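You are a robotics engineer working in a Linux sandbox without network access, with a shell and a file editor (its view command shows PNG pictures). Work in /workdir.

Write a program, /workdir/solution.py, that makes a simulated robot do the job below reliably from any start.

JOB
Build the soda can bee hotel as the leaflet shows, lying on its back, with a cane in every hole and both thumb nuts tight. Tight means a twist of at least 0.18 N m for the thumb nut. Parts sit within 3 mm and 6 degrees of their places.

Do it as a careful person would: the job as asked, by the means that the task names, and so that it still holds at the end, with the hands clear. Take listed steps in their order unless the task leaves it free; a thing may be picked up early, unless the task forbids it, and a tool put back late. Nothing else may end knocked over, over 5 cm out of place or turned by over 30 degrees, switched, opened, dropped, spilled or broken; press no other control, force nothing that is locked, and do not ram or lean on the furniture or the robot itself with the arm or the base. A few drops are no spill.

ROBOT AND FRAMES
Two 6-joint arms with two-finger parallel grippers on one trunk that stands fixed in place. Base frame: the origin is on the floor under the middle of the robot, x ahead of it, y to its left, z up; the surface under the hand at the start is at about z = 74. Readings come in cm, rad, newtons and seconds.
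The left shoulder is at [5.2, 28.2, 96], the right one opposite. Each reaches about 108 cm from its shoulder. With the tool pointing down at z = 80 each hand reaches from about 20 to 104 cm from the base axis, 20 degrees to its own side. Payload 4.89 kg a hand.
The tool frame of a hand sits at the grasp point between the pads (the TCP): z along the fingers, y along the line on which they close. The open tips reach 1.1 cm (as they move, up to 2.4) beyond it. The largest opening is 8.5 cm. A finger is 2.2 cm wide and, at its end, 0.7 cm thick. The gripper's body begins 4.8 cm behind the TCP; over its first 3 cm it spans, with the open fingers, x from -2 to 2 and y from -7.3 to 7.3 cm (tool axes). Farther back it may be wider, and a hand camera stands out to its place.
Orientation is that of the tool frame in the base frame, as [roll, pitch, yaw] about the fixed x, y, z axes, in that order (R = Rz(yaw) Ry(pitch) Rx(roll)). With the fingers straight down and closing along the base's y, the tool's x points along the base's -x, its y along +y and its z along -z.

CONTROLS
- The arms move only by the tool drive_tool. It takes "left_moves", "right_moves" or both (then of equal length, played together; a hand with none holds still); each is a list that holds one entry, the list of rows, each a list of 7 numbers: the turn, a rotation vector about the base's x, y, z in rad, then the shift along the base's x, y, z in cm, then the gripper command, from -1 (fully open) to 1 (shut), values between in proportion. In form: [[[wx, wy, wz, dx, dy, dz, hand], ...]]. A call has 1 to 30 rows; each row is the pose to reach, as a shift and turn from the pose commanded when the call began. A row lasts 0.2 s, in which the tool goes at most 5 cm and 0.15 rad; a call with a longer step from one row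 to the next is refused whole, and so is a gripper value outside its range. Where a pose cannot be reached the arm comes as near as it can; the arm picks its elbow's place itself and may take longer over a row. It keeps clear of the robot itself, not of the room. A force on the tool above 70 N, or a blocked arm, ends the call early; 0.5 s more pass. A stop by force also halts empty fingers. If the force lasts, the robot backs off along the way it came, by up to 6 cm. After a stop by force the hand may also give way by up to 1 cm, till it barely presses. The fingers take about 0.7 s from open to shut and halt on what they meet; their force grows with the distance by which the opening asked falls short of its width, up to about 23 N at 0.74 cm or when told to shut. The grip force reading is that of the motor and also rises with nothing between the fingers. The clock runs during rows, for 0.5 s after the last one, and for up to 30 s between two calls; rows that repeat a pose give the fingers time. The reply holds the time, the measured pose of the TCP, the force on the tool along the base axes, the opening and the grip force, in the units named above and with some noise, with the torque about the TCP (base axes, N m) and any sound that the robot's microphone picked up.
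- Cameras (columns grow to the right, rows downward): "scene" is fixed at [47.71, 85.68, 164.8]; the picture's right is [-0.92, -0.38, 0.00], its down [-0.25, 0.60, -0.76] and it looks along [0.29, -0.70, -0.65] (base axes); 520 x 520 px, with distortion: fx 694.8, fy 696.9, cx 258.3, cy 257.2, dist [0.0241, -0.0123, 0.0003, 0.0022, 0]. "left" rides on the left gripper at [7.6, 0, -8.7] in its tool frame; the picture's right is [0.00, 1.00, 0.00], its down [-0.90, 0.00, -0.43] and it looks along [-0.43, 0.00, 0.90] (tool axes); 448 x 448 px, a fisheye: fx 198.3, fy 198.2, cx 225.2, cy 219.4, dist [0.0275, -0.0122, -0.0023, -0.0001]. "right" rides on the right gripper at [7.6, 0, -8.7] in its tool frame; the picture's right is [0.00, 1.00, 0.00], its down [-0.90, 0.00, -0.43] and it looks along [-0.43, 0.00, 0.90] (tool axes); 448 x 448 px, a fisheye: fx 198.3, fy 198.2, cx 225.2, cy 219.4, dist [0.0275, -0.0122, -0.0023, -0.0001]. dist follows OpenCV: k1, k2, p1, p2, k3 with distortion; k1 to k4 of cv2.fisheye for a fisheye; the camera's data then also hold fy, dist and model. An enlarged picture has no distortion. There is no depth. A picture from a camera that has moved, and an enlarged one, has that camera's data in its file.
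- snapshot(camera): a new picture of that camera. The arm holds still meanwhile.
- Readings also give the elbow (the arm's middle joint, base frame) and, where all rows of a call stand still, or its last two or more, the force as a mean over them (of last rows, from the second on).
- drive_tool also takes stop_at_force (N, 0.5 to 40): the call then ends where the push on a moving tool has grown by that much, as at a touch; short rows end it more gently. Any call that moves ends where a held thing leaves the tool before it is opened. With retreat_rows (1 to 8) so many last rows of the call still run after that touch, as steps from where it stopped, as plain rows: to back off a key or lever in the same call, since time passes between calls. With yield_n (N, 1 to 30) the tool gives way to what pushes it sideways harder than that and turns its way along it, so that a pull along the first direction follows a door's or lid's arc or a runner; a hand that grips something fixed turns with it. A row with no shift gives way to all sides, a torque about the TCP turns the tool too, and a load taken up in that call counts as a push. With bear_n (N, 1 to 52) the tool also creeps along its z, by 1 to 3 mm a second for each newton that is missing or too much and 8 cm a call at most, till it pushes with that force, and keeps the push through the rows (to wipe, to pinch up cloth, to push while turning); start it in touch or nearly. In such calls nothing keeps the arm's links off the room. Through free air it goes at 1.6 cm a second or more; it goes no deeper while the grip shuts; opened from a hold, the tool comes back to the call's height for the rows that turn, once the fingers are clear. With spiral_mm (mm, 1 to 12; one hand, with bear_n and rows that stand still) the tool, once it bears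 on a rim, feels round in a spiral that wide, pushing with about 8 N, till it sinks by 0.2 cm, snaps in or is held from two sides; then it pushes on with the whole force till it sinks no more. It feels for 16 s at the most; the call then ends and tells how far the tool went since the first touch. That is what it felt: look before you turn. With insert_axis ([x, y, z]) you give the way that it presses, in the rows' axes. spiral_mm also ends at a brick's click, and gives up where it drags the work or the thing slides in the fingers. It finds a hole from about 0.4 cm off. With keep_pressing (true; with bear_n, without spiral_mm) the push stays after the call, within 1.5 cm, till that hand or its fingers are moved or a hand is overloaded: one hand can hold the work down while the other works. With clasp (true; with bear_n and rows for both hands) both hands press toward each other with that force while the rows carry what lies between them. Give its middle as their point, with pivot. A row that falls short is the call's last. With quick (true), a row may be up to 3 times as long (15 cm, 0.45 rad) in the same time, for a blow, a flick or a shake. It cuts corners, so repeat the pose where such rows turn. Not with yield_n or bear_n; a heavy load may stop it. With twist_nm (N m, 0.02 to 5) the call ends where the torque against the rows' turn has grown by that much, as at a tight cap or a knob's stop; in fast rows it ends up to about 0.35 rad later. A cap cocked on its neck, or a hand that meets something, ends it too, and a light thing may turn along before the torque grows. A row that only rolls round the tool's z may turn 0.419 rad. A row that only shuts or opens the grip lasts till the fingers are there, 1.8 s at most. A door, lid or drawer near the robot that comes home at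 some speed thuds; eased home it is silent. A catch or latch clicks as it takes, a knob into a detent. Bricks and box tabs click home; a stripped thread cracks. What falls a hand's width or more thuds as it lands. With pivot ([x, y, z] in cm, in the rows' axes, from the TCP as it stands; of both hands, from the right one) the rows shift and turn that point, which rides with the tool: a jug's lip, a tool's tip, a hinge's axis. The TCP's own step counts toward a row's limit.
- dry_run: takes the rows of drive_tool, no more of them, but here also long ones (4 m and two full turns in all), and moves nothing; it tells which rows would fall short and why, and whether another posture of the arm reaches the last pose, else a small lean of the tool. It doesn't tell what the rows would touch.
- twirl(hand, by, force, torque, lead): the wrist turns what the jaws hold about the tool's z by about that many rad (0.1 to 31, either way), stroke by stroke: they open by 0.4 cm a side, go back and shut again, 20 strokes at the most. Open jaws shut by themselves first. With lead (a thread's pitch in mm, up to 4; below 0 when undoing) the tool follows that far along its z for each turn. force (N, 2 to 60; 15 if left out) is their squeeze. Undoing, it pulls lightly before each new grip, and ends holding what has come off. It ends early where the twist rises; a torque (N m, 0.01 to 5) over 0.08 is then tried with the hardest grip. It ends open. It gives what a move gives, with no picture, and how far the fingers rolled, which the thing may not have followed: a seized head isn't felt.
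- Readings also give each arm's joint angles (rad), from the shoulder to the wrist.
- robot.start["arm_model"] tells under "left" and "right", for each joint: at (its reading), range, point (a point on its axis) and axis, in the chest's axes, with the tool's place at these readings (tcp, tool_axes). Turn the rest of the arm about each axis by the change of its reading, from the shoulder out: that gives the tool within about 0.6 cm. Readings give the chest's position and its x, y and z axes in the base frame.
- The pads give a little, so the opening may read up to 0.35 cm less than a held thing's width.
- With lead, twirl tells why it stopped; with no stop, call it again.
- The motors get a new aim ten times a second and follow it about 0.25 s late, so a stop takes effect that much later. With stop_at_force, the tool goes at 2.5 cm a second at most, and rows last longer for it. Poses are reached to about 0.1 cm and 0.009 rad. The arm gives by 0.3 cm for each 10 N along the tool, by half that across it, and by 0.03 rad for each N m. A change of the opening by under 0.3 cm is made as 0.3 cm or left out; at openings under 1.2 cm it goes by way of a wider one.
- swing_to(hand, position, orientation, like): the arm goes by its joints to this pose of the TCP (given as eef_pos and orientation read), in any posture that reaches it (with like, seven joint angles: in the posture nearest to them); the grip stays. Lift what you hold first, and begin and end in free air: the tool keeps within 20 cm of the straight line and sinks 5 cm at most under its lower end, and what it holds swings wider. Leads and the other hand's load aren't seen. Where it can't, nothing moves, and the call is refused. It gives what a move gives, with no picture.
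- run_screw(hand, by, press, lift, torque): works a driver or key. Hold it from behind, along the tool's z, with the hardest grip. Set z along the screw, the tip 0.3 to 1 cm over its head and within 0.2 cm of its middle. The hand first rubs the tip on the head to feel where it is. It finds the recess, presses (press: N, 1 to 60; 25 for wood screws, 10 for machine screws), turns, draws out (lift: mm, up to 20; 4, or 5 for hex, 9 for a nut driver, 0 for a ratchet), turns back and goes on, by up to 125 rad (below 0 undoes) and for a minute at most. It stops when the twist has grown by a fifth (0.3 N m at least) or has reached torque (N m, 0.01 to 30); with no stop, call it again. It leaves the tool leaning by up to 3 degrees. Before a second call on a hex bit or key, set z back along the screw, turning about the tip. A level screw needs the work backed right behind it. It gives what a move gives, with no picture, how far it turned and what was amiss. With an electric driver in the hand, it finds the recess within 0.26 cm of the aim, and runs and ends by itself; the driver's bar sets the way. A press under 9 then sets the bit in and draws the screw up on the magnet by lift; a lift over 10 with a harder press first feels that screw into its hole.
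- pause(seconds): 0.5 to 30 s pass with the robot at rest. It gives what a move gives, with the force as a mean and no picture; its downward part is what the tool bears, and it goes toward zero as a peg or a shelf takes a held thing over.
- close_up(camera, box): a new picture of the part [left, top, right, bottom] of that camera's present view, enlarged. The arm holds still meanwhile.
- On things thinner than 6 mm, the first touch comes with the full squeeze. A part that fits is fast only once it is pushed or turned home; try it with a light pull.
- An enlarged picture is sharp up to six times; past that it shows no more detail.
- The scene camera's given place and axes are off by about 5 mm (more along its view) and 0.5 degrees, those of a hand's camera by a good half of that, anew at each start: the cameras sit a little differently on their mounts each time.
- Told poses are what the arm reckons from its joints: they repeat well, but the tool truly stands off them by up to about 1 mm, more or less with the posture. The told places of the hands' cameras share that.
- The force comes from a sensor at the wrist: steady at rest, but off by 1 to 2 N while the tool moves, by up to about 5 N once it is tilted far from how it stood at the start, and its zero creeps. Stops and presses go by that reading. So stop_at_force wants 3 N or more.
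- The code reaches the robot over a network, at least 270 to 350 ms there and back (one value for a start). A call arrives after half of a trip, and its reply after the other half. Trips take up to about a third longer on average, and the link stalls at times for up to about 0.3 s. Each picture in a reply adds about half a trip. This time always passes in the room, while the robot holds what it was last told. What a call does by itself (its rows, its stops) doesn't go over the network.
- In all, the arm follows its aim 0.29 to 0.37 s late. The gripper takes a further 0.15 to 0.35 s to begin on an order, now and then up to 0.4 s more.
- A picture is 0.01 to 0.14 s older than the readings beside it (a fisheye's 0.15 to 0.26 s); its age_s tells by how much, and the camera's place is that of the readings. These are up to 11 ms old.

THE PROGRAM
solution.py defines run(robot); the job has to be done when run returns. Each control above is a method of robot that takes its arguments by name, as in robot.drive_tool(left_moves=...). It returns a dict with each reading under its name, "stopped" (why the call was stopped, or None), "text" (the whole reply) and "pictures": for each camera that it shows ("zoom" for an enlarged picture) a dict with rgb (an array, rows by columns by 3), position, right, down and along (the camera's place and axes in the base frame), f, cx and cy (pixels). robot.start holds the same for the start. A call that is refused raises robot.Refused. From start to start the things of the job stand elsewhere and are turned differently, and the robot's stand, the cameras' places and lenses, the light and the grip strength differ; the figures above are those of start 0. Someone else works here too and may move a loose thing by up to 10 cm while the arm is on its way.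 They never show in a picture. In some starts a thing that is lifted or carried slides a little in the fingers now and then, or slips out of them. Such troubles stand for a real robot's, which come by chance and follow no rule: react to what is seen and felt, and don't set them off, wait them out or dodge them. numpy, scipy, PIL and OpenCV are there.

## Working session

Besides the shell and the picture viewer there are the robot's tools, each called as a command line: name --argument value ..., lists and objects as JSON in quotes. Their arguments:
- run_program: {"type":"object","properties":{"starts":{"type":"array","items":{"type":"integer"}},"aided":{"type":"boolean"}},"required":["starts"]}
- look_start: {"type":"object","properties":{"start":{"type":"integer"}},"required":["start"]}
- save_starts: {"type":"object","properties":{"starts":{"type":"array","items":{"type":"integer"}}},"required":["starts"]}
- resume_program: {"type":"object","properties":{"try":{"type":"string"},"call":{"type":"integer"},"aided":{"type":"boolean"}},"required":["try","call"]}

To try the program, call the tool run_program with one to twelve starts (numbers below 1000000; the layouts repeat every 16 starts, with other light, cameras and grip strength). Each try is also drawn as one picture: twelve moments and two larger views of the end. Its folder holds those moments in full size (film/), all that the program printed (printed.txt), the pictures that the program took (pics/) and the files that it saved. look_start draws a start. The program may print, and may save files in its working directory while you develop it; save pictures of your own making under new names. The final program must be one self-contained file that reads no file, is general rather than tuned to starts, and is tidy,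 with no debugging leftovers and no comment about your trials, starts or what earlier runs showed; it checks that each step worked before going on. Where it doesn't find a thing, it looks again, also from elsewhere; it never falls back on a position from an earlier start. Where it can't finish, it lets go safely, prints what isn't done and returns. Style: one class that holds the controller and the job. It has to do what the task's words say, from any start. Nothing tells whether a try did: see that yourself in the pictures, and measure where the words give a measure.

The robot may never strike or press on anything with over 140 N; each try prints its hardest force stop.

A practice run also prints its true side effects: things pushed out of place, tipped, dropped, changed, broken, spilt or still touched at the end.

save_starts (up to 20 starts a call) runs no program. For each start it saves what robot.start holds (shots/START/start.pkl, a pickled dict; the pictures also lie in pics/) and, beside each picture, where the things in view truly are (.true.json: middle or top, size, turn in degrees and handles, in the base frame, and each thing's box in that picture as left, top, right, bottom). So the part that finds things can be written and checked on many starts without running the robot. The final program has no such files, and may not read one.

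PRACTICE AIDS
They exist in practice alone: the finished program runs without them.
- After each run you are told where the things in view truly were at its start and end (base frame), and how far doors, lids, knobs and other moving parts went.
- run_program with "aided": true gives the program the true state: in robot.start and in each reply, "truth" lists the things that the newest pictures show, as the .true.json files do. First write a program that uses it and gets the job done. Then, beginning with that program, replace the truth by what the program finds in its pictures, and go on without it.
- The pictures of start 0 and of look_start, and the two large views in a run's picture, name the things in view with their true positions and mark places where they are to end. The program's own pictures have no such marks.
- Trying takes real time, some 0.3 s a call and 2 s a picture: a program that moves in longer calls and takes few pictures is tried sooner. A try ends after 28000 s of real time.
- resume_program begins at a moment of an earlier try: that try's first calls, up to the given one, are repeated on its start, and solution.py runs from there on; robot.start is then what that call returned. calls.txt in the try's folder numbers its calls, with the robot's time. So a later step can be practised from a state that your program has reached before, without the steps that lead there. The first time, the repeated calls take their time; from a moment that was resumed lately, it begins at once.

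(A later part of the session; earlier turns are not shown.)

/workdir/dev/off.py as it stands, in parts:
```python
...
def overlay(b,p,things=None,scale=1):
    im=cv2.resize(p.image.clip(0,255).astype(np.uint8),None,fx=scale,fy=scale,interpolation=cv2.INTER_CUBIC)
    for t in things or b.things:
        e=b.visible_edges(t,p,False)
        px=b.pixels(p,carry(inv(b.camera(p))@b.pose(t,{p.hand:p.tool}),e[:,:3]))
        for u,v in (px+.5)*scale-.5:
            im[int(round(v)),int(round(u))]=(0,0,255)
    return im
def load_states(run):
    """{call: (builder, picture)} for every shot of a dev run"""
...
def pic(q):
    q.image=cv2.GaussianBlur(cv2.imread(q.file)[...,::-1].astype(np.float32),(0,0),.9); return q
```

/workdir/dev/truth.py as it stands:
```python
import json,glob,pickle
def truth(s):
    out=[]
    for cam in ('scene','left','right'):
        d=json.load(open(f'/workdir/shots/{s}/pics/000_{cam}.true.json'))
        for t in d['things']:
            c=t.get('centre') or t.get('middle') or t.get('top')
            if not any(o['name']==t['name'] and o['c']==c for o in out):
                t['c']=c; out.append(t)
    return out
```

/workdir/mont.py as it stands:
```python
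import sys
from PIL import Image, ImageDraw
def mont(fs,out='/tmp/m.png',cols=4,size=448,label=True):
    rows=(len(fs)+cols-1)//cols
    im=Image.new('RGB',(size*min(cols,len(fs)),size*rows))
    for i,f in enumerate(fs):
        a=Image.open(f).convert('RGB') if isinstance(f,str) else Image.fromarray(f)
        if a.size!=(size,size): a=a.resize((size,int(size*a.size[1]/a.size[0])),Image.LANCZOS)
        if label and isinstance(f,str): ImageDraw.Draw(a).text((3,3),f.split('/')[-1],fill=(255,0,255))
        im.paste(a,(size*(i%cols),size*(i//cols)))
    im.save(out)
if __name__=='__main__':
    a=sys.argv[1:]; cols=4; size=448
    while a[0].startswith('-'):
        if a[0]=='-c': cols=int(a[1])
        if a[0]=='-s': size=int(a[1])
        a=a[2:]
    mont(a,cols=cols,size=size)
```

```bash
cd /workdir && ls runs/017_start10 | head -30; grep -v "^.*spin" runs/017_start10/log.txt | cut -c1-170 | tail -120
```

```text
at138.pkl
at188.pkl
at39.pkl
at70.pkl
at94.pkl
calls.txt
error.txt
film
film.png
log.txt
pics
printed.txt
solution.py
states.pkl
survey.pkl
watchdog.txt
 140.5 c72     fit face plate  1.00 d[0.00 0.03 -0.02] r[0.0 -0.0 0.1] err[0.06 -0.06 -0.02] tilt0 p 71
 143.4 c74     fit face plate  0.85 d[-0.00 -0.01 -0.05] r[0.0 -0.0 0.0] err[0.05 -0.06 -0.05] tilt0 p 73
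 146.5 c75     move r at[69.53 -22.80 76.32] F[0.0 0.0 -0.3] Mz0.00 gap8.01 q6 -0.23 off[0.04 0.05 0.01] 0.2deg 
 149.0 c76     jaws 5.2 r at[69.53 -22.80 76.32] F[0.5 -0.5 -0.1] Mz0.00 gap6.00 q6 -0.22 f34.5
 151.1 c78    fit face plate held 0.88 d[0.05 -0.09 -0.01] r[-0.1 -0.6 -0.2] err[0.09 -0.10 -0.10] tilt0 p 77
 151.1 c78    set_in 
 155.7 c81     fit face plate held 0.92 d[0.00 -0.01 0.00] r[0.1 -0.0 0.1] err[0.03 -0.10 -0.09] tilt0 p 79 80
 155.7 c81     fit back board  0.90 d[0.02 0.01 0.01] r[0.0 -0.0 0.1] err[0.06 -0.02 -0.02] tilt0 p 79 80
 159.0 c82     move r at[75.94 0.53 89.25] F[-0.4 0.0 -0.4] Mz0.00 gap6.00 q6 0.35 off[0.01 -0.03 0.00] 0.0deg 
 159.0 c84     fit face plate held 0.91 d[0.00 0.00 -0.01] r[0.0 0.0 0.0] err[0.07 -0.05 -0.04] tilt0 p 82 83
 159.0 c84     fit back board  0.92 d[0.02 -0.03 0.02] r[0.0 -0.0 -0.2] err[0.08 -0.05 -0.01] tilt0 p 82 83
 162.0 c87     fit face plate held 0.90 d[-0.00 -0.00 -0.01] r[0.1 -0.1 -0.1] err[-0.01 -0.04 -0.08] tilt1 p 85 86
 162.0 c87     fit back board  0.91 d[0.01 0.01 0.00] r[0.0 -0.0 0.0] err[0.09 -0.04 -0.03] tilt0 p 85 86
 166.5 c88     move r at[75.98 0.54 88.02] F[-0.5 0.0 -0.8] Mz-0.02 gap6.00 q6 0.36 off[-0.00 -0.02 -0.03] 0.0deg 
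 169.4 c89     move r at[76.02 0.55 86.36] F[-0.4 0.0 2.4] Mz-0.02 gap6.00 q6 0.36 off[0.04 -0.01 0.16] 0.3deg 
 169.4 c90     fit face plate held 0.80 d[0.00 0.00 0.03] r[-0.0 0.3 0.0] err[0.05 -0.04 -0.11] tilt0 p 89
 171.6 c91    jaws 7.0 r at[76.02 0.53 86.18] F[0.1 -0.3 -0.5] Mz0.02 gap7.04 q6 0.36 f0.0
 173.7 c94    fit back board  0.93 d[0.00 0.01 -0.01] r[0.0 -0.0 0.0] err[0.09 -0.03 -0.04] tilt0 p 92 93
 173.7 c94    fit face plate  0.96 d[0.07 0.02 -0.04] r[-0.2 -0.1 -0.2] err[0.07 -0.01 -0.05] tilt0 p 92 93
 173.7 c94    misfit face plate 0.33
 173.7 c94   fit_part == thumb nut
 173.7 c94    plan thumb nut left cost 1.0 lean 0
 173.7 c94    take 
 184.5 c97     fit thumb nut  0.85 d[-0.05 0.06 0.03] r[0.0 -0.0 0.0] err[0.08 0.00 0.03] tilt0 p 96
 187.2 c99     fit thumb nut  0.66 d[-0.03 -0.01 0.00] r[0.0 -0.0 -0.0] err[0.06 -0.01 0.00] tilt0 p 98
 190.0 c100    move l at[62.87 -9.11 76.91] F[-0.3 -0.1 0.7] Mz0.01 gap4.64 q6 0.03 off[0.01 -0.00 0.01] 0.3deg 
 192.4 c101    jaws 1.9 l at[62.87 -9.11 76.91] F[-0.2 0.2 0.6] Mz0.03 gap2.72 q6 0.03 f34.2
 194.6 c103   fit thumb nut held 0.55 d[-0.04 -0.05 -0.03] r[-0.6 -0.5 0.0] err[0.03 -0.08 0.02] tilt1 p 102
 194.6 c103   fit thumb nut held 0.56 d[-0.01 -0.07 -0.07] r[-0.8 -0.7 0.0] err[0.05 -0.10 -0.02] tilt1 p 102
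 194.6 c103   set_in 
 199.0 c106    fit thumb nut held 0.78 d[0.03 -0.03 -0.04] r[0.7 1.9 0.0] err[0.12 -0.08 -0.09] tilt1 p 104 105
 199.0 c106    fit back board  0.99 d[-0.02 -0.05 0.01] r[-0.0 0.0 0.1] err[0.07 -0.08 -0.02] tilt0 p 104 105
 201.9 c107    move l at[80.88 0.74 89.85] F[0.0 0.0 0.0] Mz0.01 gap2.72 q6 -0.13 off[-0.02 -0.01 -0.03] 0.2deg 
 201.9 c109    fit thumb nut held 0.71 d[0.00 0.00 0.00] r[-0.3 -0.2 -0.0] err[0.03 -0.16 -0.17] tilt1 p 107 108
 201.9 c109    fit back board  0.97 d[-0.01 0.00 0.02] r[-0.0 0.0 0.0] err[0.07 -0.08 -0.01] tilt0 p 107 108
 206.6 c110    move l at[80.92 0.76 88.76] F[0.8 0.9 0.3] Mz0.03 gap2.72 q6 -0.13 off[0.03 0.01 0.07] 0.1deg 
 208.1 c111    move l at[80.92 0.76 88.76] F[0.0 0.0 0.9] Mz0.02 gap2.72 q6 -0.13 off[0.03 0.01 0.72] 0.1deg stopped in row 4 (left hand): the force on the too
 208.1 c112    fit thumb nut held 0.65 d[0.01 0.01 0.04] r[1.2 1.6 0.0] err[0.08 -0.14 -0.02] tilt0 p 111
 208.1 c112   screw 
 261.1 c119    jaws 3.9 l at[80.86 0.71 88.28] F[-0.2 0.0 -0.2] Mz0.01 gap3.96 q6 2.69 f0.1
 262.6 c120    roll 0.10 l at[80.85 0.71 89.00] F[-0.6 0.2 -0.2] Mz0.02 gap3.96 q6 2.80 
 262.6 c122    fit back board  0.94 d[0.03 0.00 -0.00] r[-0.0 0.0 0.1] err[0.09 -0.08 -0.03] tilt0 p 120 121
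 262.6 c122    fit thumb nut  0.77 d[0.00 -0.01 0.03] r[0.6 -0.4 -0.0] err[0.06 -0.05 -0.07] tilt0 p 120 121
 267.6 c124    jaws 1.9 l at[80.93 0.65 88.48] F[-0.1 0.1 0.1] Mz0.06 gap2.69 q6 2.80 f34.4
 274.7 c125    roll -5.00 l at[81.15 0.79 88.19] F[0.8 3.1 13.2] Mz0.06 gap2.60 q6 -2.20 
 280.5 c127    roll 5.00 l at[80.97 0.65 88.73] F[-0.4 0.0 -0.3] Mz0.05 gap3.93 q6 2.80 
 280.5 c129    fit back board  0.95 d[0.12 0.05 0.01] r[-0.0 0.0 -0.9] err[0.11 -0.12 -0.02] tilt0 p 127 128
 280.5 c129    fit thumb nut  0.81 d[-0.02 0.04 -0.10] r[-1.2 -1.0 -0.0] err[0.03 -0.02 -0.09] tilt0 p 127 128
 285.2 c131    jaws 1.9 l at[81.19 0.67 88.39] F[-0.3 0.3 0.2] Mz0.02 gap2.75 q6 2.80 f34.1
 293.0 c132    roll -5.00 l at[81.18 0.71 88.02] F[-0.2 -0.7 1.4] Mz-0.10 gap2.60 q6 -1.09 stopped in row 22 (left hand): the torqu
 294.4 c133    roll -0.15 l at[81.21 0.71 88.01] F[-4.7 2.1 16.7] Mz0.27 gap2.60 q6 -1.20 
 295.7 c134    roll -0.07 l at[81.20 0.72 88.00] F[-3.3 0.7 14.2] Mz0.34 gap2.60 q6 -1.27 
 299.6 c138   fit back board  0.84 d[0.14 0.05 0.02] r[-0.0 -0.0 -0.5] err[0.05 -0.07 -0.01] tilt0 p 136 137
 299.6 c138   fit thumb nut  0.82 d[-0.03 -0.02 -0.04] r[0.0 -1.6 0.0] err[0.01 -0.07 -0.02] tilt0 p 136 137
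 299.6 c138   misfit thumb nut 0.36
 299.6 c138  fit_part == thumb nut
 299.6 c138   plan thumb nut right cost 1.1 lean 0
 299.6 c138   take 
 309.1 c141    fit thumb nut  0.92 d[0.02 -0.00 0.02] r[-0.0 -0.0 -0.0] err[0.08 -0.05 0.02] tilt0 p 140
 311.9 c143    fit thumb nut  0.65 d[-0.04 0.00 0.00] r[-0.0 -0.0 -0.0] err[0.04 -0.04 0.00] tilt0 p 142
 314.7 c144    move r at[69.52 -33.81 76.89] F[0.0 0.0 0.9] Mz0.02 gap4.64 q6 1.49 off[-0.02 0.03 -0.02] 0.2deg 
 317.2 c145    jaws 1.9 r at[69.53 -33.81 76.90] F[0.1 -0.4 0.5] Mz0.01 gap2.75 q6 1.49 f34.9
 319.3 c147   fit thumb nut held 0.72 d[-0.09 0.03 -0.07] r[1.7 -0.4 -0.0] err[-0.11 -0.01 -0.09] tilt0 p 146
 319.3 c147   set_in 
 325.6 c150    fit thumb nut held 0.80 d[0.01 0.00 0.00] r[0.5 -0.1 0.0] err[0.06 -0.01 -0.07] tilt2 p 148 149
 325.6 c150    fit back board  0.89 d[-0.06 0.03 0.02] r[0.0 -0.0 -0.3] err[-0.01 -0.04 -0.01] tilt0 p 148 149
 328.5 c151    move r at[71.63 0.59 89.86] F[0.4 -0.7 -0.5] Mz0.02 gap2.72 q6 -0.14 off[0.03 0.05 0.03] 0.3deg 
 328.5 c153    fit thumb nut held 0.78 d[-0.02 -0.01 0.01] r[0.3 0.0 0.0] err[0.05 0.01 -0.09] tilt2 p 151 152
 328.5 c153    fit back board  0.90 d[0.01 -0.02 -0.00] r[0.0 -0.0 0.1] err[0.00 -0.06 -0.03] tilt0 p 151 152
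 331.4 c156    fit thumb nut held 0.76 d[-0.00 0.00 0.00] r[0.1 0.1 0.0] err[0.10 -0.01 -0.02] tilt1 p 154 155
 331.4 c156    fit back board  0.91 d[-0.03 -0.01 -0.02] r[0.0 -0.0 -0.0] err[-0.03 -0.07 -0.05] tilt0 p 154 155
 341.5 c160    move r at[71.53 0.57 88.75] F[-0.1 -0.3 2.7] Mz0.02 gap2.72 q6 -0.14 off[-0.08 0.05 0.17] 0.0deg 
 343.0 c161    move r at[71.55 0.58 88.74] F[1.0 0.2 0.8] Mz0.03 gap2.69 q6 -0.14 off[-0.06 0.06 0.81] 0.1deg stopped in row 3 (right hand): the force on the to
 343.0 c162    fit thumb nut held 0.65 d[0.00 0.00 0.01] r[-0.8 1.2 -0.0] err[0.05 -0.02 0.01] tilt0 p 161
 343.0 c162   screw 
 396.3 c169    jaws 3.9 r at[71.52 0.52 88.23] F[0.5 -0.9 -0.2] Mz0.00 gap3.88 q6 -2.69 f0.1
 397.8 c170    roll 0.11 r at[71.55 0.53 89.05] F[0.4 -0.7 -0.3] Mz-0.02 gap3.88 q6 -2.80 
 397.8 c172    fit back board  0.94 d[-0.12 0.03 0.02] r[-0.0 -0.0 -0.0] err[0.06 -0.04 -0.01] tilt0 p 170 171
 397.8 c172    fit thumb nut  0.80 d[-0.01 -0.02 0.04] r[-0.2 0.2 -0.0] err[0.08 -0.06 -0.04] tilt0 p 170 171
 402.8 c174    jaws 1.9 r at[71.62 0.48 88.43] F[0.4 0.0 0.2] Mz0.03 gap2.60 q6 -2.80 f34.0
 409.9 c175    roll -5.00 r at[71.61 0.63 88.18] F[-2.6 0.6 14.6] Mz0.02 gap2.60 q6 2.20 
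 415.6 c177    roll 5.00 r at[71.65 0.44 88.74] F[-0.1 -0.5 0.0] Mz0.00 gap3.93 q6 -2.80 
 415.6 c179    fit back board  0.94 d[0.11 0.01 0.00] r[-0.0 -0.0 -0.1] err[0.06 -0.03 -0.03] tilt0 p 177 178
 415.6 c179    fit thumb nut  0.72 d[-0.06 -0.03 -0.11] r[0.1 0.5 -0.0] err[0.05 -0.05 -0.11] tilt0 p 177 178
 420.5 c181    jaws 1.9 r at[71.69 0.54 88.45] F[-0.3 -0.1 -0.2] Mz-0.01 gap2.75 q6 -2.80 f34.5
 427.8 c182    roll -5.00 r at[71.68 0.55 88.08] F[-0.9 -0.8 0.9] Mz-0.07 gap2.60 q6 0.43 stopped in row 19 (right hand): the torq
 429.2 c183    roll -0.15 r at[71.68 0.56 88.06] F[-3.2 -2.5 16.6] Mz0.23 gap2.60 q6 0.56 
 430.6 c184    roll -0.07 r at[71.69 0.56 88.05] F[-2.9 -2.2 13.7] Mz0.32 gap2.60 q6 0.63 
 434.5 c188   fit back board  0.85 d[0.03 0.00 0.02] r[0.0 -0.0 0.0] err[-0.00 -0.02 -0.01] tilt0 p 186 187
 434.5 c188   fit thumb nut  0.73 d[0.02 -0.01 -0.10] r[-0.3 -0.3 -0.0] err[0.06 -0.03 -0.09] tilt0 p 186 187
 434.5 c188   misfit thumb nut 0.41
 434.5 c188  fit_part == cane
 434.5 c188   plan cane left cost 0.2 lean 0
 434.5 c188   take 
 443.7 c192    fit cane holder  0.75 d[-0.10 0.09 0.05] r[0.0 0.0 0.5] err[0.05 -0.05 0.05] tilt0 p 190 191
 443.7 c192    fit cane  0.92 d[-0.09 0.06 0.16] r[0.2 0.2 0.0] err[-0.05 0.01 0.21] tilt0 p 190 191
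 446.5 c195    fit cane holder  0.72 d[-0.02 0.01 0.00] r[0.0 -0.0 -0.1] err[0.03 -0.04 0.00] tilt0 p 193 194
 446.5 c195    fit cane  0.88 d[0.01 -0.01 -0.03] r[0.0 0.1 0.0] err[-0.05 0.03 0.13] tilt0 p 193 194
 450.4 c196    move l at[73.17 21.21 85.82] F[-0.5 0.1 0.3] Mz0.01 gap2.60 q6 -0.50 off[-0.02 0.01 -0.01] 0.4deg 
 452.1 c197    jaws 0.5 l at[73.17 21.21 85.82] F[-0.4 0.2 0.4] Mz0.02 gap1.28 q6 -0.50 f25.1
 454.3 c199   fit cane held 0.73 d[-0.14 0.04 -0.10] r[1.1 1.5 -0.0] err[-0.25 0.02 0.04] tilt0 p 198
 454.3 c199   set_in 
 458.6 c202    fit cane held 0.77 d[0.12 -0.02 0.03] r[-0.5 -1.5 -0.0] err[-0.17 -0.06 0.09] tilt3 p 200 201
 458.6 c202    fit back board  0.96 d[0.04 -0.04 0.02] r[0.0 -0.0 0.2] err[0.04 -0.06 -0.01] tilt0 p 200 201
 458.6 c202    fit face plate  0.97 d[0.01 -0.00 -0.00] r[0.0 -0.0 -0.1] err[0.02 -0.05 -0.03] tilt0 p 200 201
 462.1 c203    move l at[76.56 0.68 97.49] F[0.0 0.2 0.5] Mz0.03 gap1.28 q6 0.12 off[-0.04 0.07 -0.04] 0.1deg 
 462.1 c205    fit cane held 0.83 d[0.03 -0.02 0.11] r[-0.2 -1.2 0.0] err[-0.09 -0.10 0.14] tilt1 p 203 204
 462.1 c205    fit back board  0.97 d[-0.01 0.03 0.03] r[0.0 -0.0 0.0] err[0.03 -0.03 0.00] tilt0 p 203 204
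 462.1 c205    fit face plate  0.95 d[0.00 -0.00 -0.00] r[0.0 0.0 0.0] err[0.01 -0.02 -0.02] tilt0 p 203 204
 465.0 c208    fit cane held 0.83 d[-0.05 0.02 0.11] r[-0.1 -0.2 0.0] err[-0.14 -0.05 0.28] tilt1 p 206 207
 465.0 c208    fit back board  0.96 d[0.01 -0.02 0.04] r[0.0 -0.0 0.0] err[0.04 -0.05 0.01] tilt0 p 206 207
 465.0 c208    fit face plate  0.94 d[-0.00 0.00 0.00] r[-0.0 -0.0 -0.0] err[0.02 -0.04 -0.00] tilt0 p 206 207
 475.2 c212    move l at[76.75 0.70 96.15] F[-0.6 0.3 0.6] Mz0.04 gap1.28 q6 0.12 off[0.02 0.07 0.02] 0.1deg 
 484.0 c214    move l at[76.74 0.63 88.44] F[-1.1 0.5 0.7] Mz0.02 gap1.28 q6 0.12 off[-0.01 -0.01 0.01] 0.1deg 
 484.0 c215    fit cane held 0.78 d[-0.06 0.04 -0.16] r[1.0 2.6 -0.0] err[0.04 -0.09 0.14] tilt4 p 214
 486.0 c216   jaws 2.3 l at[76.74 0.63 88.44] F[-0.5 0.2 0.4] Mz0.01 gap2.28 q6 0.12 f0.0
 488.2 c219   fit back board  0.93 d[0.03 -0.02 0.01] r[0.0 -0.0 -0.2] err[0.07 -0.07 -0.02] tilt0 p 217 218
 488.2 c219   fit cane  0.95 d[0.02 0.00 0.34] r[0.0 0.7 -0.0] err[0.29 -0.07 -0.10] tilt3 p 217 218
 488.2 c219   misfit cane 1.38
 488.2 c219   !! TROUBLE fit_part the cane is not in its seat
```

View /workdir/start0/pics/000_scene.png

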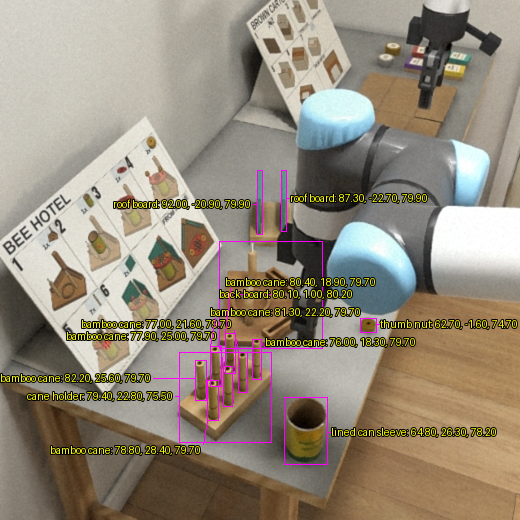

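```bash
cd /workdir && grep -n "" runs/017_start9/log.txt | cut -c1-175 | awk '/== thumb nut/{c++} c==1' | tail -n +14 | head -90
```

```text
80: 198.4 c105    fit back board  0.90 d[0.02 0.00 -0.01] r[0.0 0.0 0.1] err[-0.06 0.15 -0.04] tilt0 p 103 104
81: 201.5 c108    fit thumb nut held 0.77 d[0.00 -0.00 -0.01] r[-0.2 -0.0 -0.0] err[0.03 0.12 -0.08] tilt2 p 106 107
82: 201.5 c108    fit back board  0.90 d[0.00 0.02 -0.01] r[0.0 0.0 0.0] err[-0.06 0.17 -0.04] tilt0 p 106 107
83: 211.6 c112    move r at[70.62 -7.64 88.81] F[-0.6 0.5 -0.9] Mz0.01 gap2.76 q6 0.10 off[-0.01 0.02 0.14] 0.1deg stopped in row 10 (right hand): the force on the t
84: 211.6 c113    fit thumb nut held 0.61 d[0.00 -0.00 -0.01] r[-0.3 1.2 0.0] err[0.01 0.19 -0.03] tilt0 p 112
85: 211.6 c113   screw 
86: 219.9 c114    spin 2.6 r at[70.70 -7.65 88.79] F[0.0 0.5 -0.5] Mz0.03 gap2.73 q6 -2.69 
87: 228.7 c115    spin 5.4 r at[70.70 -7.66 88.68] F[0.0 0.1 -0.8] Mz0.03 gap2.73 q6 -2.69 
88: 237.2 c116    spin 5.4 r at[70.69 -7.67 88.60] F[0.2 1.4 0.1] Mz0.02 gap2.73 q6 -2.69 
89: 246.0 c117    spin 5.4 r at[70.70 -7.69 88.51] F[0.4 1.1 -0.6] Mz0.04 gap2.73 q6 -2.69 
90: 254.8 c118    spin 5.4 r at[70.67 -7.66 88.40] F[-0.2 0.3 -1.0] Mz0.03 gap2.73 q6 -2.69 
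91: 263.4 c119    spin 5.4 r at[70.66 -7.69 88.37] F[0.4 0.5 -1.1] Mz0.04 gap2.73 q6 -2.70 
92: 265.0 c120    jaws 3.9 r at[70.66 -7.69 88.37] F[0.3 0.2 -1.1] Mz0.01 gap3.91 q6 -2.70 f0.0
93: 266.6 c121    roll 0.10 r at[70.65 -7.67 89.07] F[-0.3 1.3 -1.4] Mz-0.02 gap3.91 q6 -2.79 
94: 266.6 c123    fit back board  0.98 d[0.01 -0.04 0.00] r[0.0 0.0 0.1] err[-0.05 0.13 -0.03] tilt0 p 121 122
95: 266.6 c123    fit thumb nut  0.77 d[0.05 0.00 0.09] r[-0.3 0.2 0.0] err[-0.01 0.13 -0.01] tilt0 p 121 122
96: 271.4 c125    jaws 1.9 r at[70.75 -7.57 88.43] F[-0.5 1.0 -0.7] Mz0.01 gap2.60 q6 -2.79 f21.1
97: 276.1 c126    roll -4.99 r at[70.73 -7.57 87.48] F[0.4 0.0 -0.2] Mz-0.02 gap2.57 q6 -0.57 stopped in row 13 (right hand): the torq
98: 277.5 c127    roll -0.15 r at[70.73 -7.54 87.47] F[-5.3 -1.1 15.2] Mz0.06 gap2.57 q6 -0.43 
99: 278.9 c128    roll -0.15 r at[70.74 -7.53 87.47] F[-3.7 -1.1 14.6] Mz0.05 gap2.57 q6 -0.28 
100: 280.3 c129    roll -0.15 r at[70.75 -7.50 87.47] F[-2.8 -0.6 13.9] Mz0.03 gap2.57 q6 -0.13 
101: 281.7 c130    roll -0.15 r at[70.75 -7.49 87.47] F[-3.1 -0.2 12.9] Mz0.07 gap2.57 q6 0.02 
102: 283.1 c131    roll -0.15 r at[70.76 -7.48 87.48] F[-3.0 2.3 13.0] Mz0.11 gap2.60 q6 0.17 
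103: 284.4 c132    roll -0.07 r at[70.77 -7.48 87.48] F[-3.5 2.4 13.0] Mz0.11 gap2.60 q6 0.24 
104: 285.9 c133    roll -0.07 r at[70.78 -7.48 87.48] F[-3.7 1.9 14.9] Mz0.11 gap2.60 q6 0.31 
105: 287.2 c134    roll -0.07 r at[70.79 -7.48 87.48] F[-3.7 2.2 15.0] Mz0.12 gap2.60 q6 0.38 
106: 288.6 c135    roll -0.07 r at[70.79 -7.48 87.48] F[0.4 1.0 12.5] Mz0.10 gap2.60 q6 0.45 
107: 289.9 c136    roll -0.15 r at[70.80 -7.47 87.47] F[-0.7 0.8 14.6] Mz0.09 gap2.60 q6 0.60 
108: 291.3 c137    roll -0.15 r at[70.80 -7.48 87.48] F[0.3 1.1 14.5] Mz0.09 gap2.60 q6 0.75 
109: 292.7 c138    roll -0.15 r at[70.80 -7.48 87.48] F[-1.0 0.7 14.7] Mz0.08 gap2.60 q6 0.90 
110: 294.1 c139    roll -0.15 r at[70.81 -7.49 87.48] F[-0.2 1.2 14.9] Mz0.08 gap2.60 q6 1.05 
111: 295.5 c140    roll -0.15 r at[70.81 -7.49 87.47] F[-0.2 0.5 13.9] Mz0.06 gap2.60 q6 1.21 
112: 296.8 c141    roll -0.15 r at[70.81 -7.49 87.46] F[0.1 0.3 12.6] Mz0.05 gap2.60 q6 1.35 
113: 298.2 c142    roll -0.15 r at[70.81 -7.49 87.46] F[-0.8 0.5 14.7] Mz0.05 gap2.60 q6 1.50 
114: 303.6 c144    roll 4.31 r at[70.74 -7.56 88.04] F[0.4 0.9 -1.5] Mz-0.01 gap3.91 q6 -2.81 
115: 303.6 c146    fit back board  0.96 d[0.16 0.15 -0.00] r[0.0 0.0 -0.2] err[-0.09 0.08 -0.03] tilt0 p 144 145
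116: 303.6 c146    fit thumb nut  0.74 d[0.02 0.01 -0.05] r[0.2 0.4 -0.0] err[-0.00 0.10 -0.05] tilt0 p 144 145
117: 308.5 c148    jaws 1.9 r at[70.93 -7.39 88.40] F[0.2 0.5 -1.1] Mz0.00 gap2.79 q6 -2.80 f26.6
118: 312.8 c149    roll -5.00 r at[70.90 -7.44 87.49] F[-0.4 -0.1 0.3] Mz-0.03 gap2.60 q6 -1.15 stopped in row 10 (right hand): the torq
119: 314.2 c150    roll -0.15 r at[70.89 -7.43 87.49] F[-6.7 -3.1 18.0] Mz0.08 gap2.60 q6 -1.00 
120: 315.6 c151    roll -0.15 r at[70.88 -7.42 87.48] F[-6.6 -2.2 14.3] Mz0.08 gap2.57 q6 -0.85 
121: 317.1 c152    roll -0.15 r at[70.86 -7.40 87.48] F[-5.4 -3.0 13.7] Mz0.01 gap2.57 q6 -0.70 
122: 318.5 c153    roll -0.15 r at[70.86 -7.39 87.48] F[-5.8 -1.5 15.1] Mz0.08 gap2.57 q6 -0.56 
123: 319.9 c154    roll -0.15 r at[70.85 -7.39 87.45] F[-7.5 0.5 13.9] Mz0.09 gap2.57 q6 -0.40 
124: 321.3 c155    roll -0.15 r at[70.86 -7.36 87.45] F[-6.5 1.1 14.0] Mz0.05 gap2.57 q6 -0.25 
125: 322.7 c156    roll -0.15 r at[70.88 -7.34 87.45] F[-6.5 1.1 13.2] Mz0.05 gap2.57 q6 -0.10 
126: 324.0 c157    roll -0.15 r at[70.88 -7.31 87.47] F[-4.3 2.1 13.9] Mz0.05 gap2.57 q6 0.05 
127: 325.4 c158    roll -0.15 r at[70.90 -7.29 87.47] F[-3.2 3.3 13.4] Mz0.00 gap2.57 q6 0.20 
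128: 326.8 c159    roll -0.15 r at[70.93 -7.29 87.48] F[-3.0 2.3 13.4] Mz0.08 gap2.60 q6 0.35 
129: 328.1 c160    roll -0.15 r at[70.95 -7.28 87.48] F[-3.0 1.9 13.7] Mz0.11 gap2.60 q6 0.50 
130: 329.5 c161    roll -0.07 r at[70.97 -7.29 87.48] F[-3.1 2.1 13.3] Mz0.14 gap2.60 q6 0.57 
131: 330.9 c162    roll -0.07 r at[70.97 -7.29 87.48] F[0.3 3.2 12.6] Mz0.10 gap2.60 q6 0.64 
132: 332.2 c163    roll -0.07 r at[70.97 -7.29 87.48] F[0.3 3.5 12.9] Mz0.11 gap2.60 q6 0.71 
133: 333.6 c164    roll -0.07 r at[70.97 -7.30 87.48] F[-0.5 2.7 12.7] Mz0.11 gap2.60 q6 0.78 
134: 335.0 c165    roll -0.07 r at[70.97 -7.30 87.48] F[-0.3 3.1 12.6] Mz0.11 gap2.60 q6 0.85 
135: 340.2 c167    roll 3.65 r at[70.91 -7.44 88.00] F[0.2 1.1 -1.2] Mz0.00 gap3.91 q6 -2.79 
136: 340.2 c169    fit back board  0.96 d[0.18 0.14 0.00] r[0.0 0.0 -0.0] err[-0.01 0.12 -0.03] tilt0 p 167 168
137: 340.2 c169    fit thumb nut  0.82 d[-0.01 0.01 -0.10] r[0.3 -2.2 0.0] err[-0.05 0.14 0.01] tilt0 p 167 168
138: 345.3 c171    jaws 1.9 r at[71.12 -7.28 88.42] F[0.2 0.7 -1.5] Mz-0.01 gap2.76 q6 -2.79 f26.6
139: 346.8 c172    roll -4.99 r at[71.08 -7.35 88.01] F[0.1 1.7 -0.5] Mz-0.04 gap2.79 q6 -2.51 stopped in row 3 (right hand): the torqu
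140: 348.1 c173    roll -0.15 r at[71.23 -7.35 87.72] F[-3.2 -1.2 11.7] Mz-0.04 gap2.79 q6 -2.36 
141: 349.5 c174    roll -0.15 r at[71.36 -7.44 87.49] F[-2.0 -4.8 13.4] Mz0.04 gap2.76 q6 -2.21 
142: 350.9 c175    roll -0.15 r at[71.40 -7.57 87.52] F[-0.5 -7.5 15.8] Mz0.11 gap2.64 q6 -2.06 
143: 353.2 c176    roll -0.07 r at[71.38 -7.52 87.51] F[0.4 -5.9 12.7] Mz0.01 gap2.60 q6 -2.00 
144: 354.8 c177    roll -0.15 r at[71.32 -7.49 87.48] F[-4.1 -5.7 16.3] Mz0.15 gap2.60 q6 -1.85 
145: 356.2 c178    roll -0.07 r at[71.29 -7.50 87.45] F[-3.2 -5.8 13.8] Mz0.10 gap2.60 q6 -1.78 
146: 357.5 c179    roll -0.07 r at[71.27 -7.50 87.41] F[-3.3 -5.9 13.6] Mz0.13 gap2.60 q6 -1.71 
147: 358.9 c180    roll -0.07 r at[71.28 -7.42 87.38] F[-3.4 -4.3 13.5] Mz0.16 gap2.60 q6 -1.64 
148: 360.3 c181    roll -0.07 r at[71.26 -7.46 87.37] F[-2.5 -5.8 13.4] Mz0.31 gap2.64 q6 -1.57 
149: 364.2 c185   fit back board  0.75 d[0.13 0.45 0.02] r[0.0 0.0 -0.9] err[-0.08 0.06 -0.01] tilt0 p 183 184
150: 364.2 c185   fit thumb nut  0.75 d[0.04 -0.00 0.05] r[0.2 0.5 0.0] err[-0.07 0.12 0.08] tilt0 p 183 184
151: 364.2 c185   misfit thumb nut 0.26
```

```bash
cd /workdir && head -50 runs/017_start1/log.txt | cut -c1-150; tail -22 runs/017_start1/log.txt | cut -c1-150
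```

```text
   1.2 c3    locate 
   1.2 c3     survey 
  22.7 c17    search back board True [84.4 -2.5 74.0] err[-1.35 -0.02 -0.00] tilt0
  50.2 c28   fit back board  0.87 d[0.84 -0.26 -0.00] r[-0.0 0.0 0.3] err[-0.51 -0.27 -0.03] tilt0 p 23
  50.2 c28   fit back board  0.44 d[0.39 -0.07 -0.00] r[-0.0 -0.0 0.3] err[-0.12 -0.35 -0.03] tilt0 p 19 21 23
  50.2 c28   fit back board  0.94 d[-0.34 0.14 -0.00] r[-0.0 -0.0 -0.1] err[-0.46 -0.20 -0.03] tilt0 p 23
  50.2 c28   fit back board  0.44 d[0.34 -0.14 -0.00] r[-0.0 -0.0 0.1] err[-0.13 -0.34 -0.03] tilt0 p 19 21 23
  50.2 c28   calibrate right False [-0.00 -0.00 -0.00] [0.00 0.00 -0.00]
  50.2 c28   locate 
  50.2 c28    survey 
  72.7 c41    search back board True [84.3 -2.5 74.0] err[-1.37 -0.05 -0.03] tilt0
  99.5 c52   fit back board  0.91 d[0.90 -0.24 -0.00] r[0.0 0.0 0.4] err[-0.48 -0.29 -0.03] tilt0 p 47
  99.5 c52   fit back board  0.44 d[0.35 0.03 -0.00] r[0.0 -0.0 0.1] err[-0.13 -0.26 -0.03] tilt0 p 43 45 47
  99.5 c52   fit back board  0.91 d[-0.18 0.09 -0.00] r[-0.0 -0.0 0.1] err[-0.30 -0.17 -0.03] tilt0 p 47
  99.5 c52   fit back board  0.93 d[0.18 0.15 -0.00] r[0.0 -0.0 -0.1] err[-0.12 -0.02 -0.03] tilt0 p 43 45 47
  99.5 c52   calibrate right True [0.17 0.22 0.02] [-0.31 -0.11 -0.08]
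 127.4 c63   fit back board  0.52 d[0.61 -0.10 0.00] r[-0.0 -0.0 0.2] err[0.49 -0.12 -0.03] tilt0 p 58
 127.4 c63   fit back board  0.93 d[-0.48 0.11 0.00] r[-0.0 0.0 0.2] err[0.00 -0.01 -0.03] tilt0 p 54 56 58
 127.4 c63   fit back board  0.91 d[-0.01 -0.03 0.00] r[-0.0 0.0 -0.1] err[-0.00 -0.04 -0.03] tilt0 p 58
 127.4 c63   fit back board  0.92 d[0.01 0.02 -0.00] r[-0.0 0.0 0.1] err[0.00 -0.01 -0.03] tilt0 p 54 56 58
 127.4 c63   calibrate left True [-0.08 -0.28 0.33] [0.07 0.04 0.03]
 127.4 c63   locate 
 127.4 c63    search roof rack True [89.6 -24.7 74.0] 
 127.4 c63    search cane holder True [81.3 16.8 73.9] err[-0.07 0.00 -0.09] tilt0
 127.4 c63    search face plate True [73.3 -14.3 74.0] err[-0.13 -0.06 -0.01] tilt0
 127.4 c63    search can sleeve True [71.4 -0.7 73.9] err[-0.05 -0.04 -0.07] tilt0
 127.4 c63    search thumb nut True [77.0 -27.3 73.9] err[-0.10 0.00 -0.06] tilt0
 127.4 c63    search thumb nut True [68.7 -26.7 74.0] err[-0.12 0.01 -0.04] tilt0
 127.4 c63   fit_part == can sleeve
 127.4 c63    plan can sleeve right cost 0.1 lean 11
 127.4 c63    take 
 141.6 c66     fit can sleeve  0.85 d[-0.08 0.04 -0.06] r[-0.0 -0.0 -0.0] err[-0.14 0.00 -0.01] tilt0 p 65
 144.2 c68     fit can sleeve  0.83 d[-0.02 0.00 -0.10] r[0.0 -0.0 -0.0] err[-0.16 0.00 -0.05] tilt0 p 67
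 148.1 c69     move r at[71.05 -0.84 82.18] F[-0.1 0.4 -0.1] Mz-0.01 gap8.04 q6 0.13 off[-0.02 -0.07 -0.02] 0.5deg 
 151.0 c70     jaws 5.6 r at[71.11 -0.77 82.20] F[-0.2 0.3 -0.1] Mz0.00 gap5.80 q6 0.13 f18.2
 153.2 c72    fit can sleeve held 0.90 d[0.15 0.05 -0.06] r[0.2 -0.8 -0.0] err[-0.05 0.03 -0.15] tilt0 p 71
 153.2 c72    set_in 
 157.5 c75     fit can sleeve held 0.86 d[-0.02 -0.03 0.01] r[-0.2 0.1 -0.0] err[-0.07 0.02 -0.09] tilt1 p 73 74
 157.5 c75     fit back board  0.96 d[-0.12 0.03 0.00] r[0.0 0.0 -0.4] err[-0.12 0.02 -0.03] tilt0 p 73 74
 160.3 c78     fit can sleeve held 0.85 d[0.00 -0.00 -0.01] r[-0.0 -0.0 -0.0] err[-0.12 -0.01 -0.10] tilt1 p 76 77
 160.3 c78     fit back board  0.94 d[-0.02 -0.00 0.01] r[0.0 0.0 -0.0] err[-0.14 0.02 -0.02] tilt0 p 76 77
 167.3 c79     move r at[85.37 -2.67 85.17] F[0.0 -0.3 0.1] Mz0.01 gap5.80 q6 -0.70 off[-0.03 0.06 -0.05] 0.0deg 
 167.3 c81     fit can sleeve held 0.85 d[0.02 0.02 -0.01] r[0.1 -0.1 -0.0] err[-0.04 0.00 -0.15] tilt1 p 79 80
 167.3 c81     fit back board  0.84 d[0.01 -0.02 -0.02] r[0.0 -0.0 -0.1] err[-0.13 -0.01 -0.05] tilt0 p 79 80
 170.4 c84     fit can sleeve held 0.84 d[-0.01 0.02 0.00] r[0.2 0.2 0.0] err[-0.11 0.02 -0.17] tilt1 p 82 83
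 170.4 c84     fit back board  0.85 d[0.01 -0.01 -0.01] r[0.0 -0.0 -0.0] err[-0.12 -0.01 -0.04] tilt0 p 82 83
 180.5 c88     move r at[85.41 -2.75 84.02] F[-0.6 0.3 -0.2] Mz-0.02 gap5.80 q6 -0.70 off[-0.01 -0.01 0.02] 0.0deg 
 182.3 c89     move r at[85.42 -2.78 83.74] F[-0.5 -0.2 2.6] Mz0.01 gap5.80 q6 -0.70 off[-0.00 -0.04 0.09] 0.1deg 
 182.3 c90     fit can sleeve held 0.79 d[0.01 0.03 -0.00] r[0.6 -0.2 0.0] err[-0.09 0.02 -0.18] tilt1 p 89
 184.5 c91    jaws 6.8 r at[85.42 -2.76 83.65] F[-0.5 0.2 -0.4] Mz0.00 gap6.80 q6 -0.70 f0.0
 222.3 c115    fit face plate held 0.82 d[-0.00 -0.00 0.00] r[-0.0 0.0 0.0] err[-0.02 0.10 -0.09] tilt0 p 114
 225.0 c116   jaws 7.0 r at[85.54 -2.90 86.41] F[-0.4 -0.2 -0.6] Mz0.00 gap7.04 q6 -1.25 f0.0
 227.2 c119   fit back board  0.89 d[-0.03 0.02 -0.04] r[0.0 -0.0 0.1] err[-0.14 0.06 -0.07] tilt0 p 117 118
 227.2 c119   fit face plate  0.94 d[-0.07 0.05 -0.03] r[0.2 0.0 0.0] err[-0.09 0.11 -0.06] tilt0 p 117 118
 227.2 c119   misfit face plate 0.35
 227.2 c119  board_goal [-10.0 -4.6] 9 strain 4.4->-7.2
 227.2 c119  slide_board 
 227.2 c119   plan back board right cost 0.5 lean 34
 227.2 c119   take 
 232.2 c121    fit back board  0.97 d[0.07 -0.00 -0.00] r[0.0 0.0 -0.1] err[-0.07 0.06 -0.03] tilt0 p 120
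 234.2 c123    fit back board  0.95 d[0.01 0.01 -0.00] r[0.0 0.0 -0.0] err[-0.06 0.07 -0.03] tilt0 p 122
 238.7 c124    move r at[96.22 -3.97 84.88] F[-0.8 -0.3 -0.6] Mz0.00 gap5.03 q6 -0.44 off[-0.04 0.03 -0.01] 0.3deg 
 240.5 c125    jaws 1.3 r at[96.22 -3.98 84.88] F[0.0 -0.3 -0.4] Mz-0.01 gap2.07 q6 -0.44 f30.1
 249.1 c127   move r at[86.31 -6.99 84.88] F[-0.1 0.6 -1.1] Mz-0.09 gap2.07 q6 -0.61 off[0.05 -0.02 -0.02] 0.4deg 
 251.0 c128   jaws 5.0 r at[86.31 -6.98 84.88] F[-0.4 0.4 -0.9] Mz-0.03 gap5.08 q6 -0.61 f0.0
 253.6 c130   fit back board  0.94 d[0.00 0.07 0.01] r[0.0 0.0 -0.1] err[-0.02 0.05 -0.02] tilt0 p 129
 253.6 c130  fit_part == thumb nut
 253.6 c130   plan thumb nut right cost 0.9 lean 0
 253.6 c130   take 
 258.2 c132    fit thumb nut  0.95 d[0.02 0.04 0.02] r[0.0 -0.0 0.0] err[-0.08 0.04 0.02] tilt0 p 131
 261.0 c134    fit thumb nut  0.00 d[0.12 -0.00 0.00] r[-0.0 0.0 0.0] err[-2.65 -7.86 0.00] tilt0 p 133
 261.0 c134    !! TROUBLE take the thumb nut is not where it was
```

```bash
cd /workdir && cat > /tmp/v1.py <<'E'
exec(open('/workdir/dev/off.py').read())
S=load_states('runs/017_start10')
ims=[]
for n in (194,198,204,207,214,218):
    b,q=S[n]; pic(q)
    ims.append(overlay(b,q,scale=1.4))
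    print(n,q.f,q.image.shape)
mont.mont(ims,cols=3,size=627)
E
timeout 100 python3 /tmp/v1.py
```

```text
194 1067.0 (448, 448, 3)
198 882.4 (448, 448, 3)
204 864.8 (448, 448, 3)
207 873.5 (448, 448, 3)
214 881.3 (448, 448, 3)
218 1313.6 (448, 448, 3)
```

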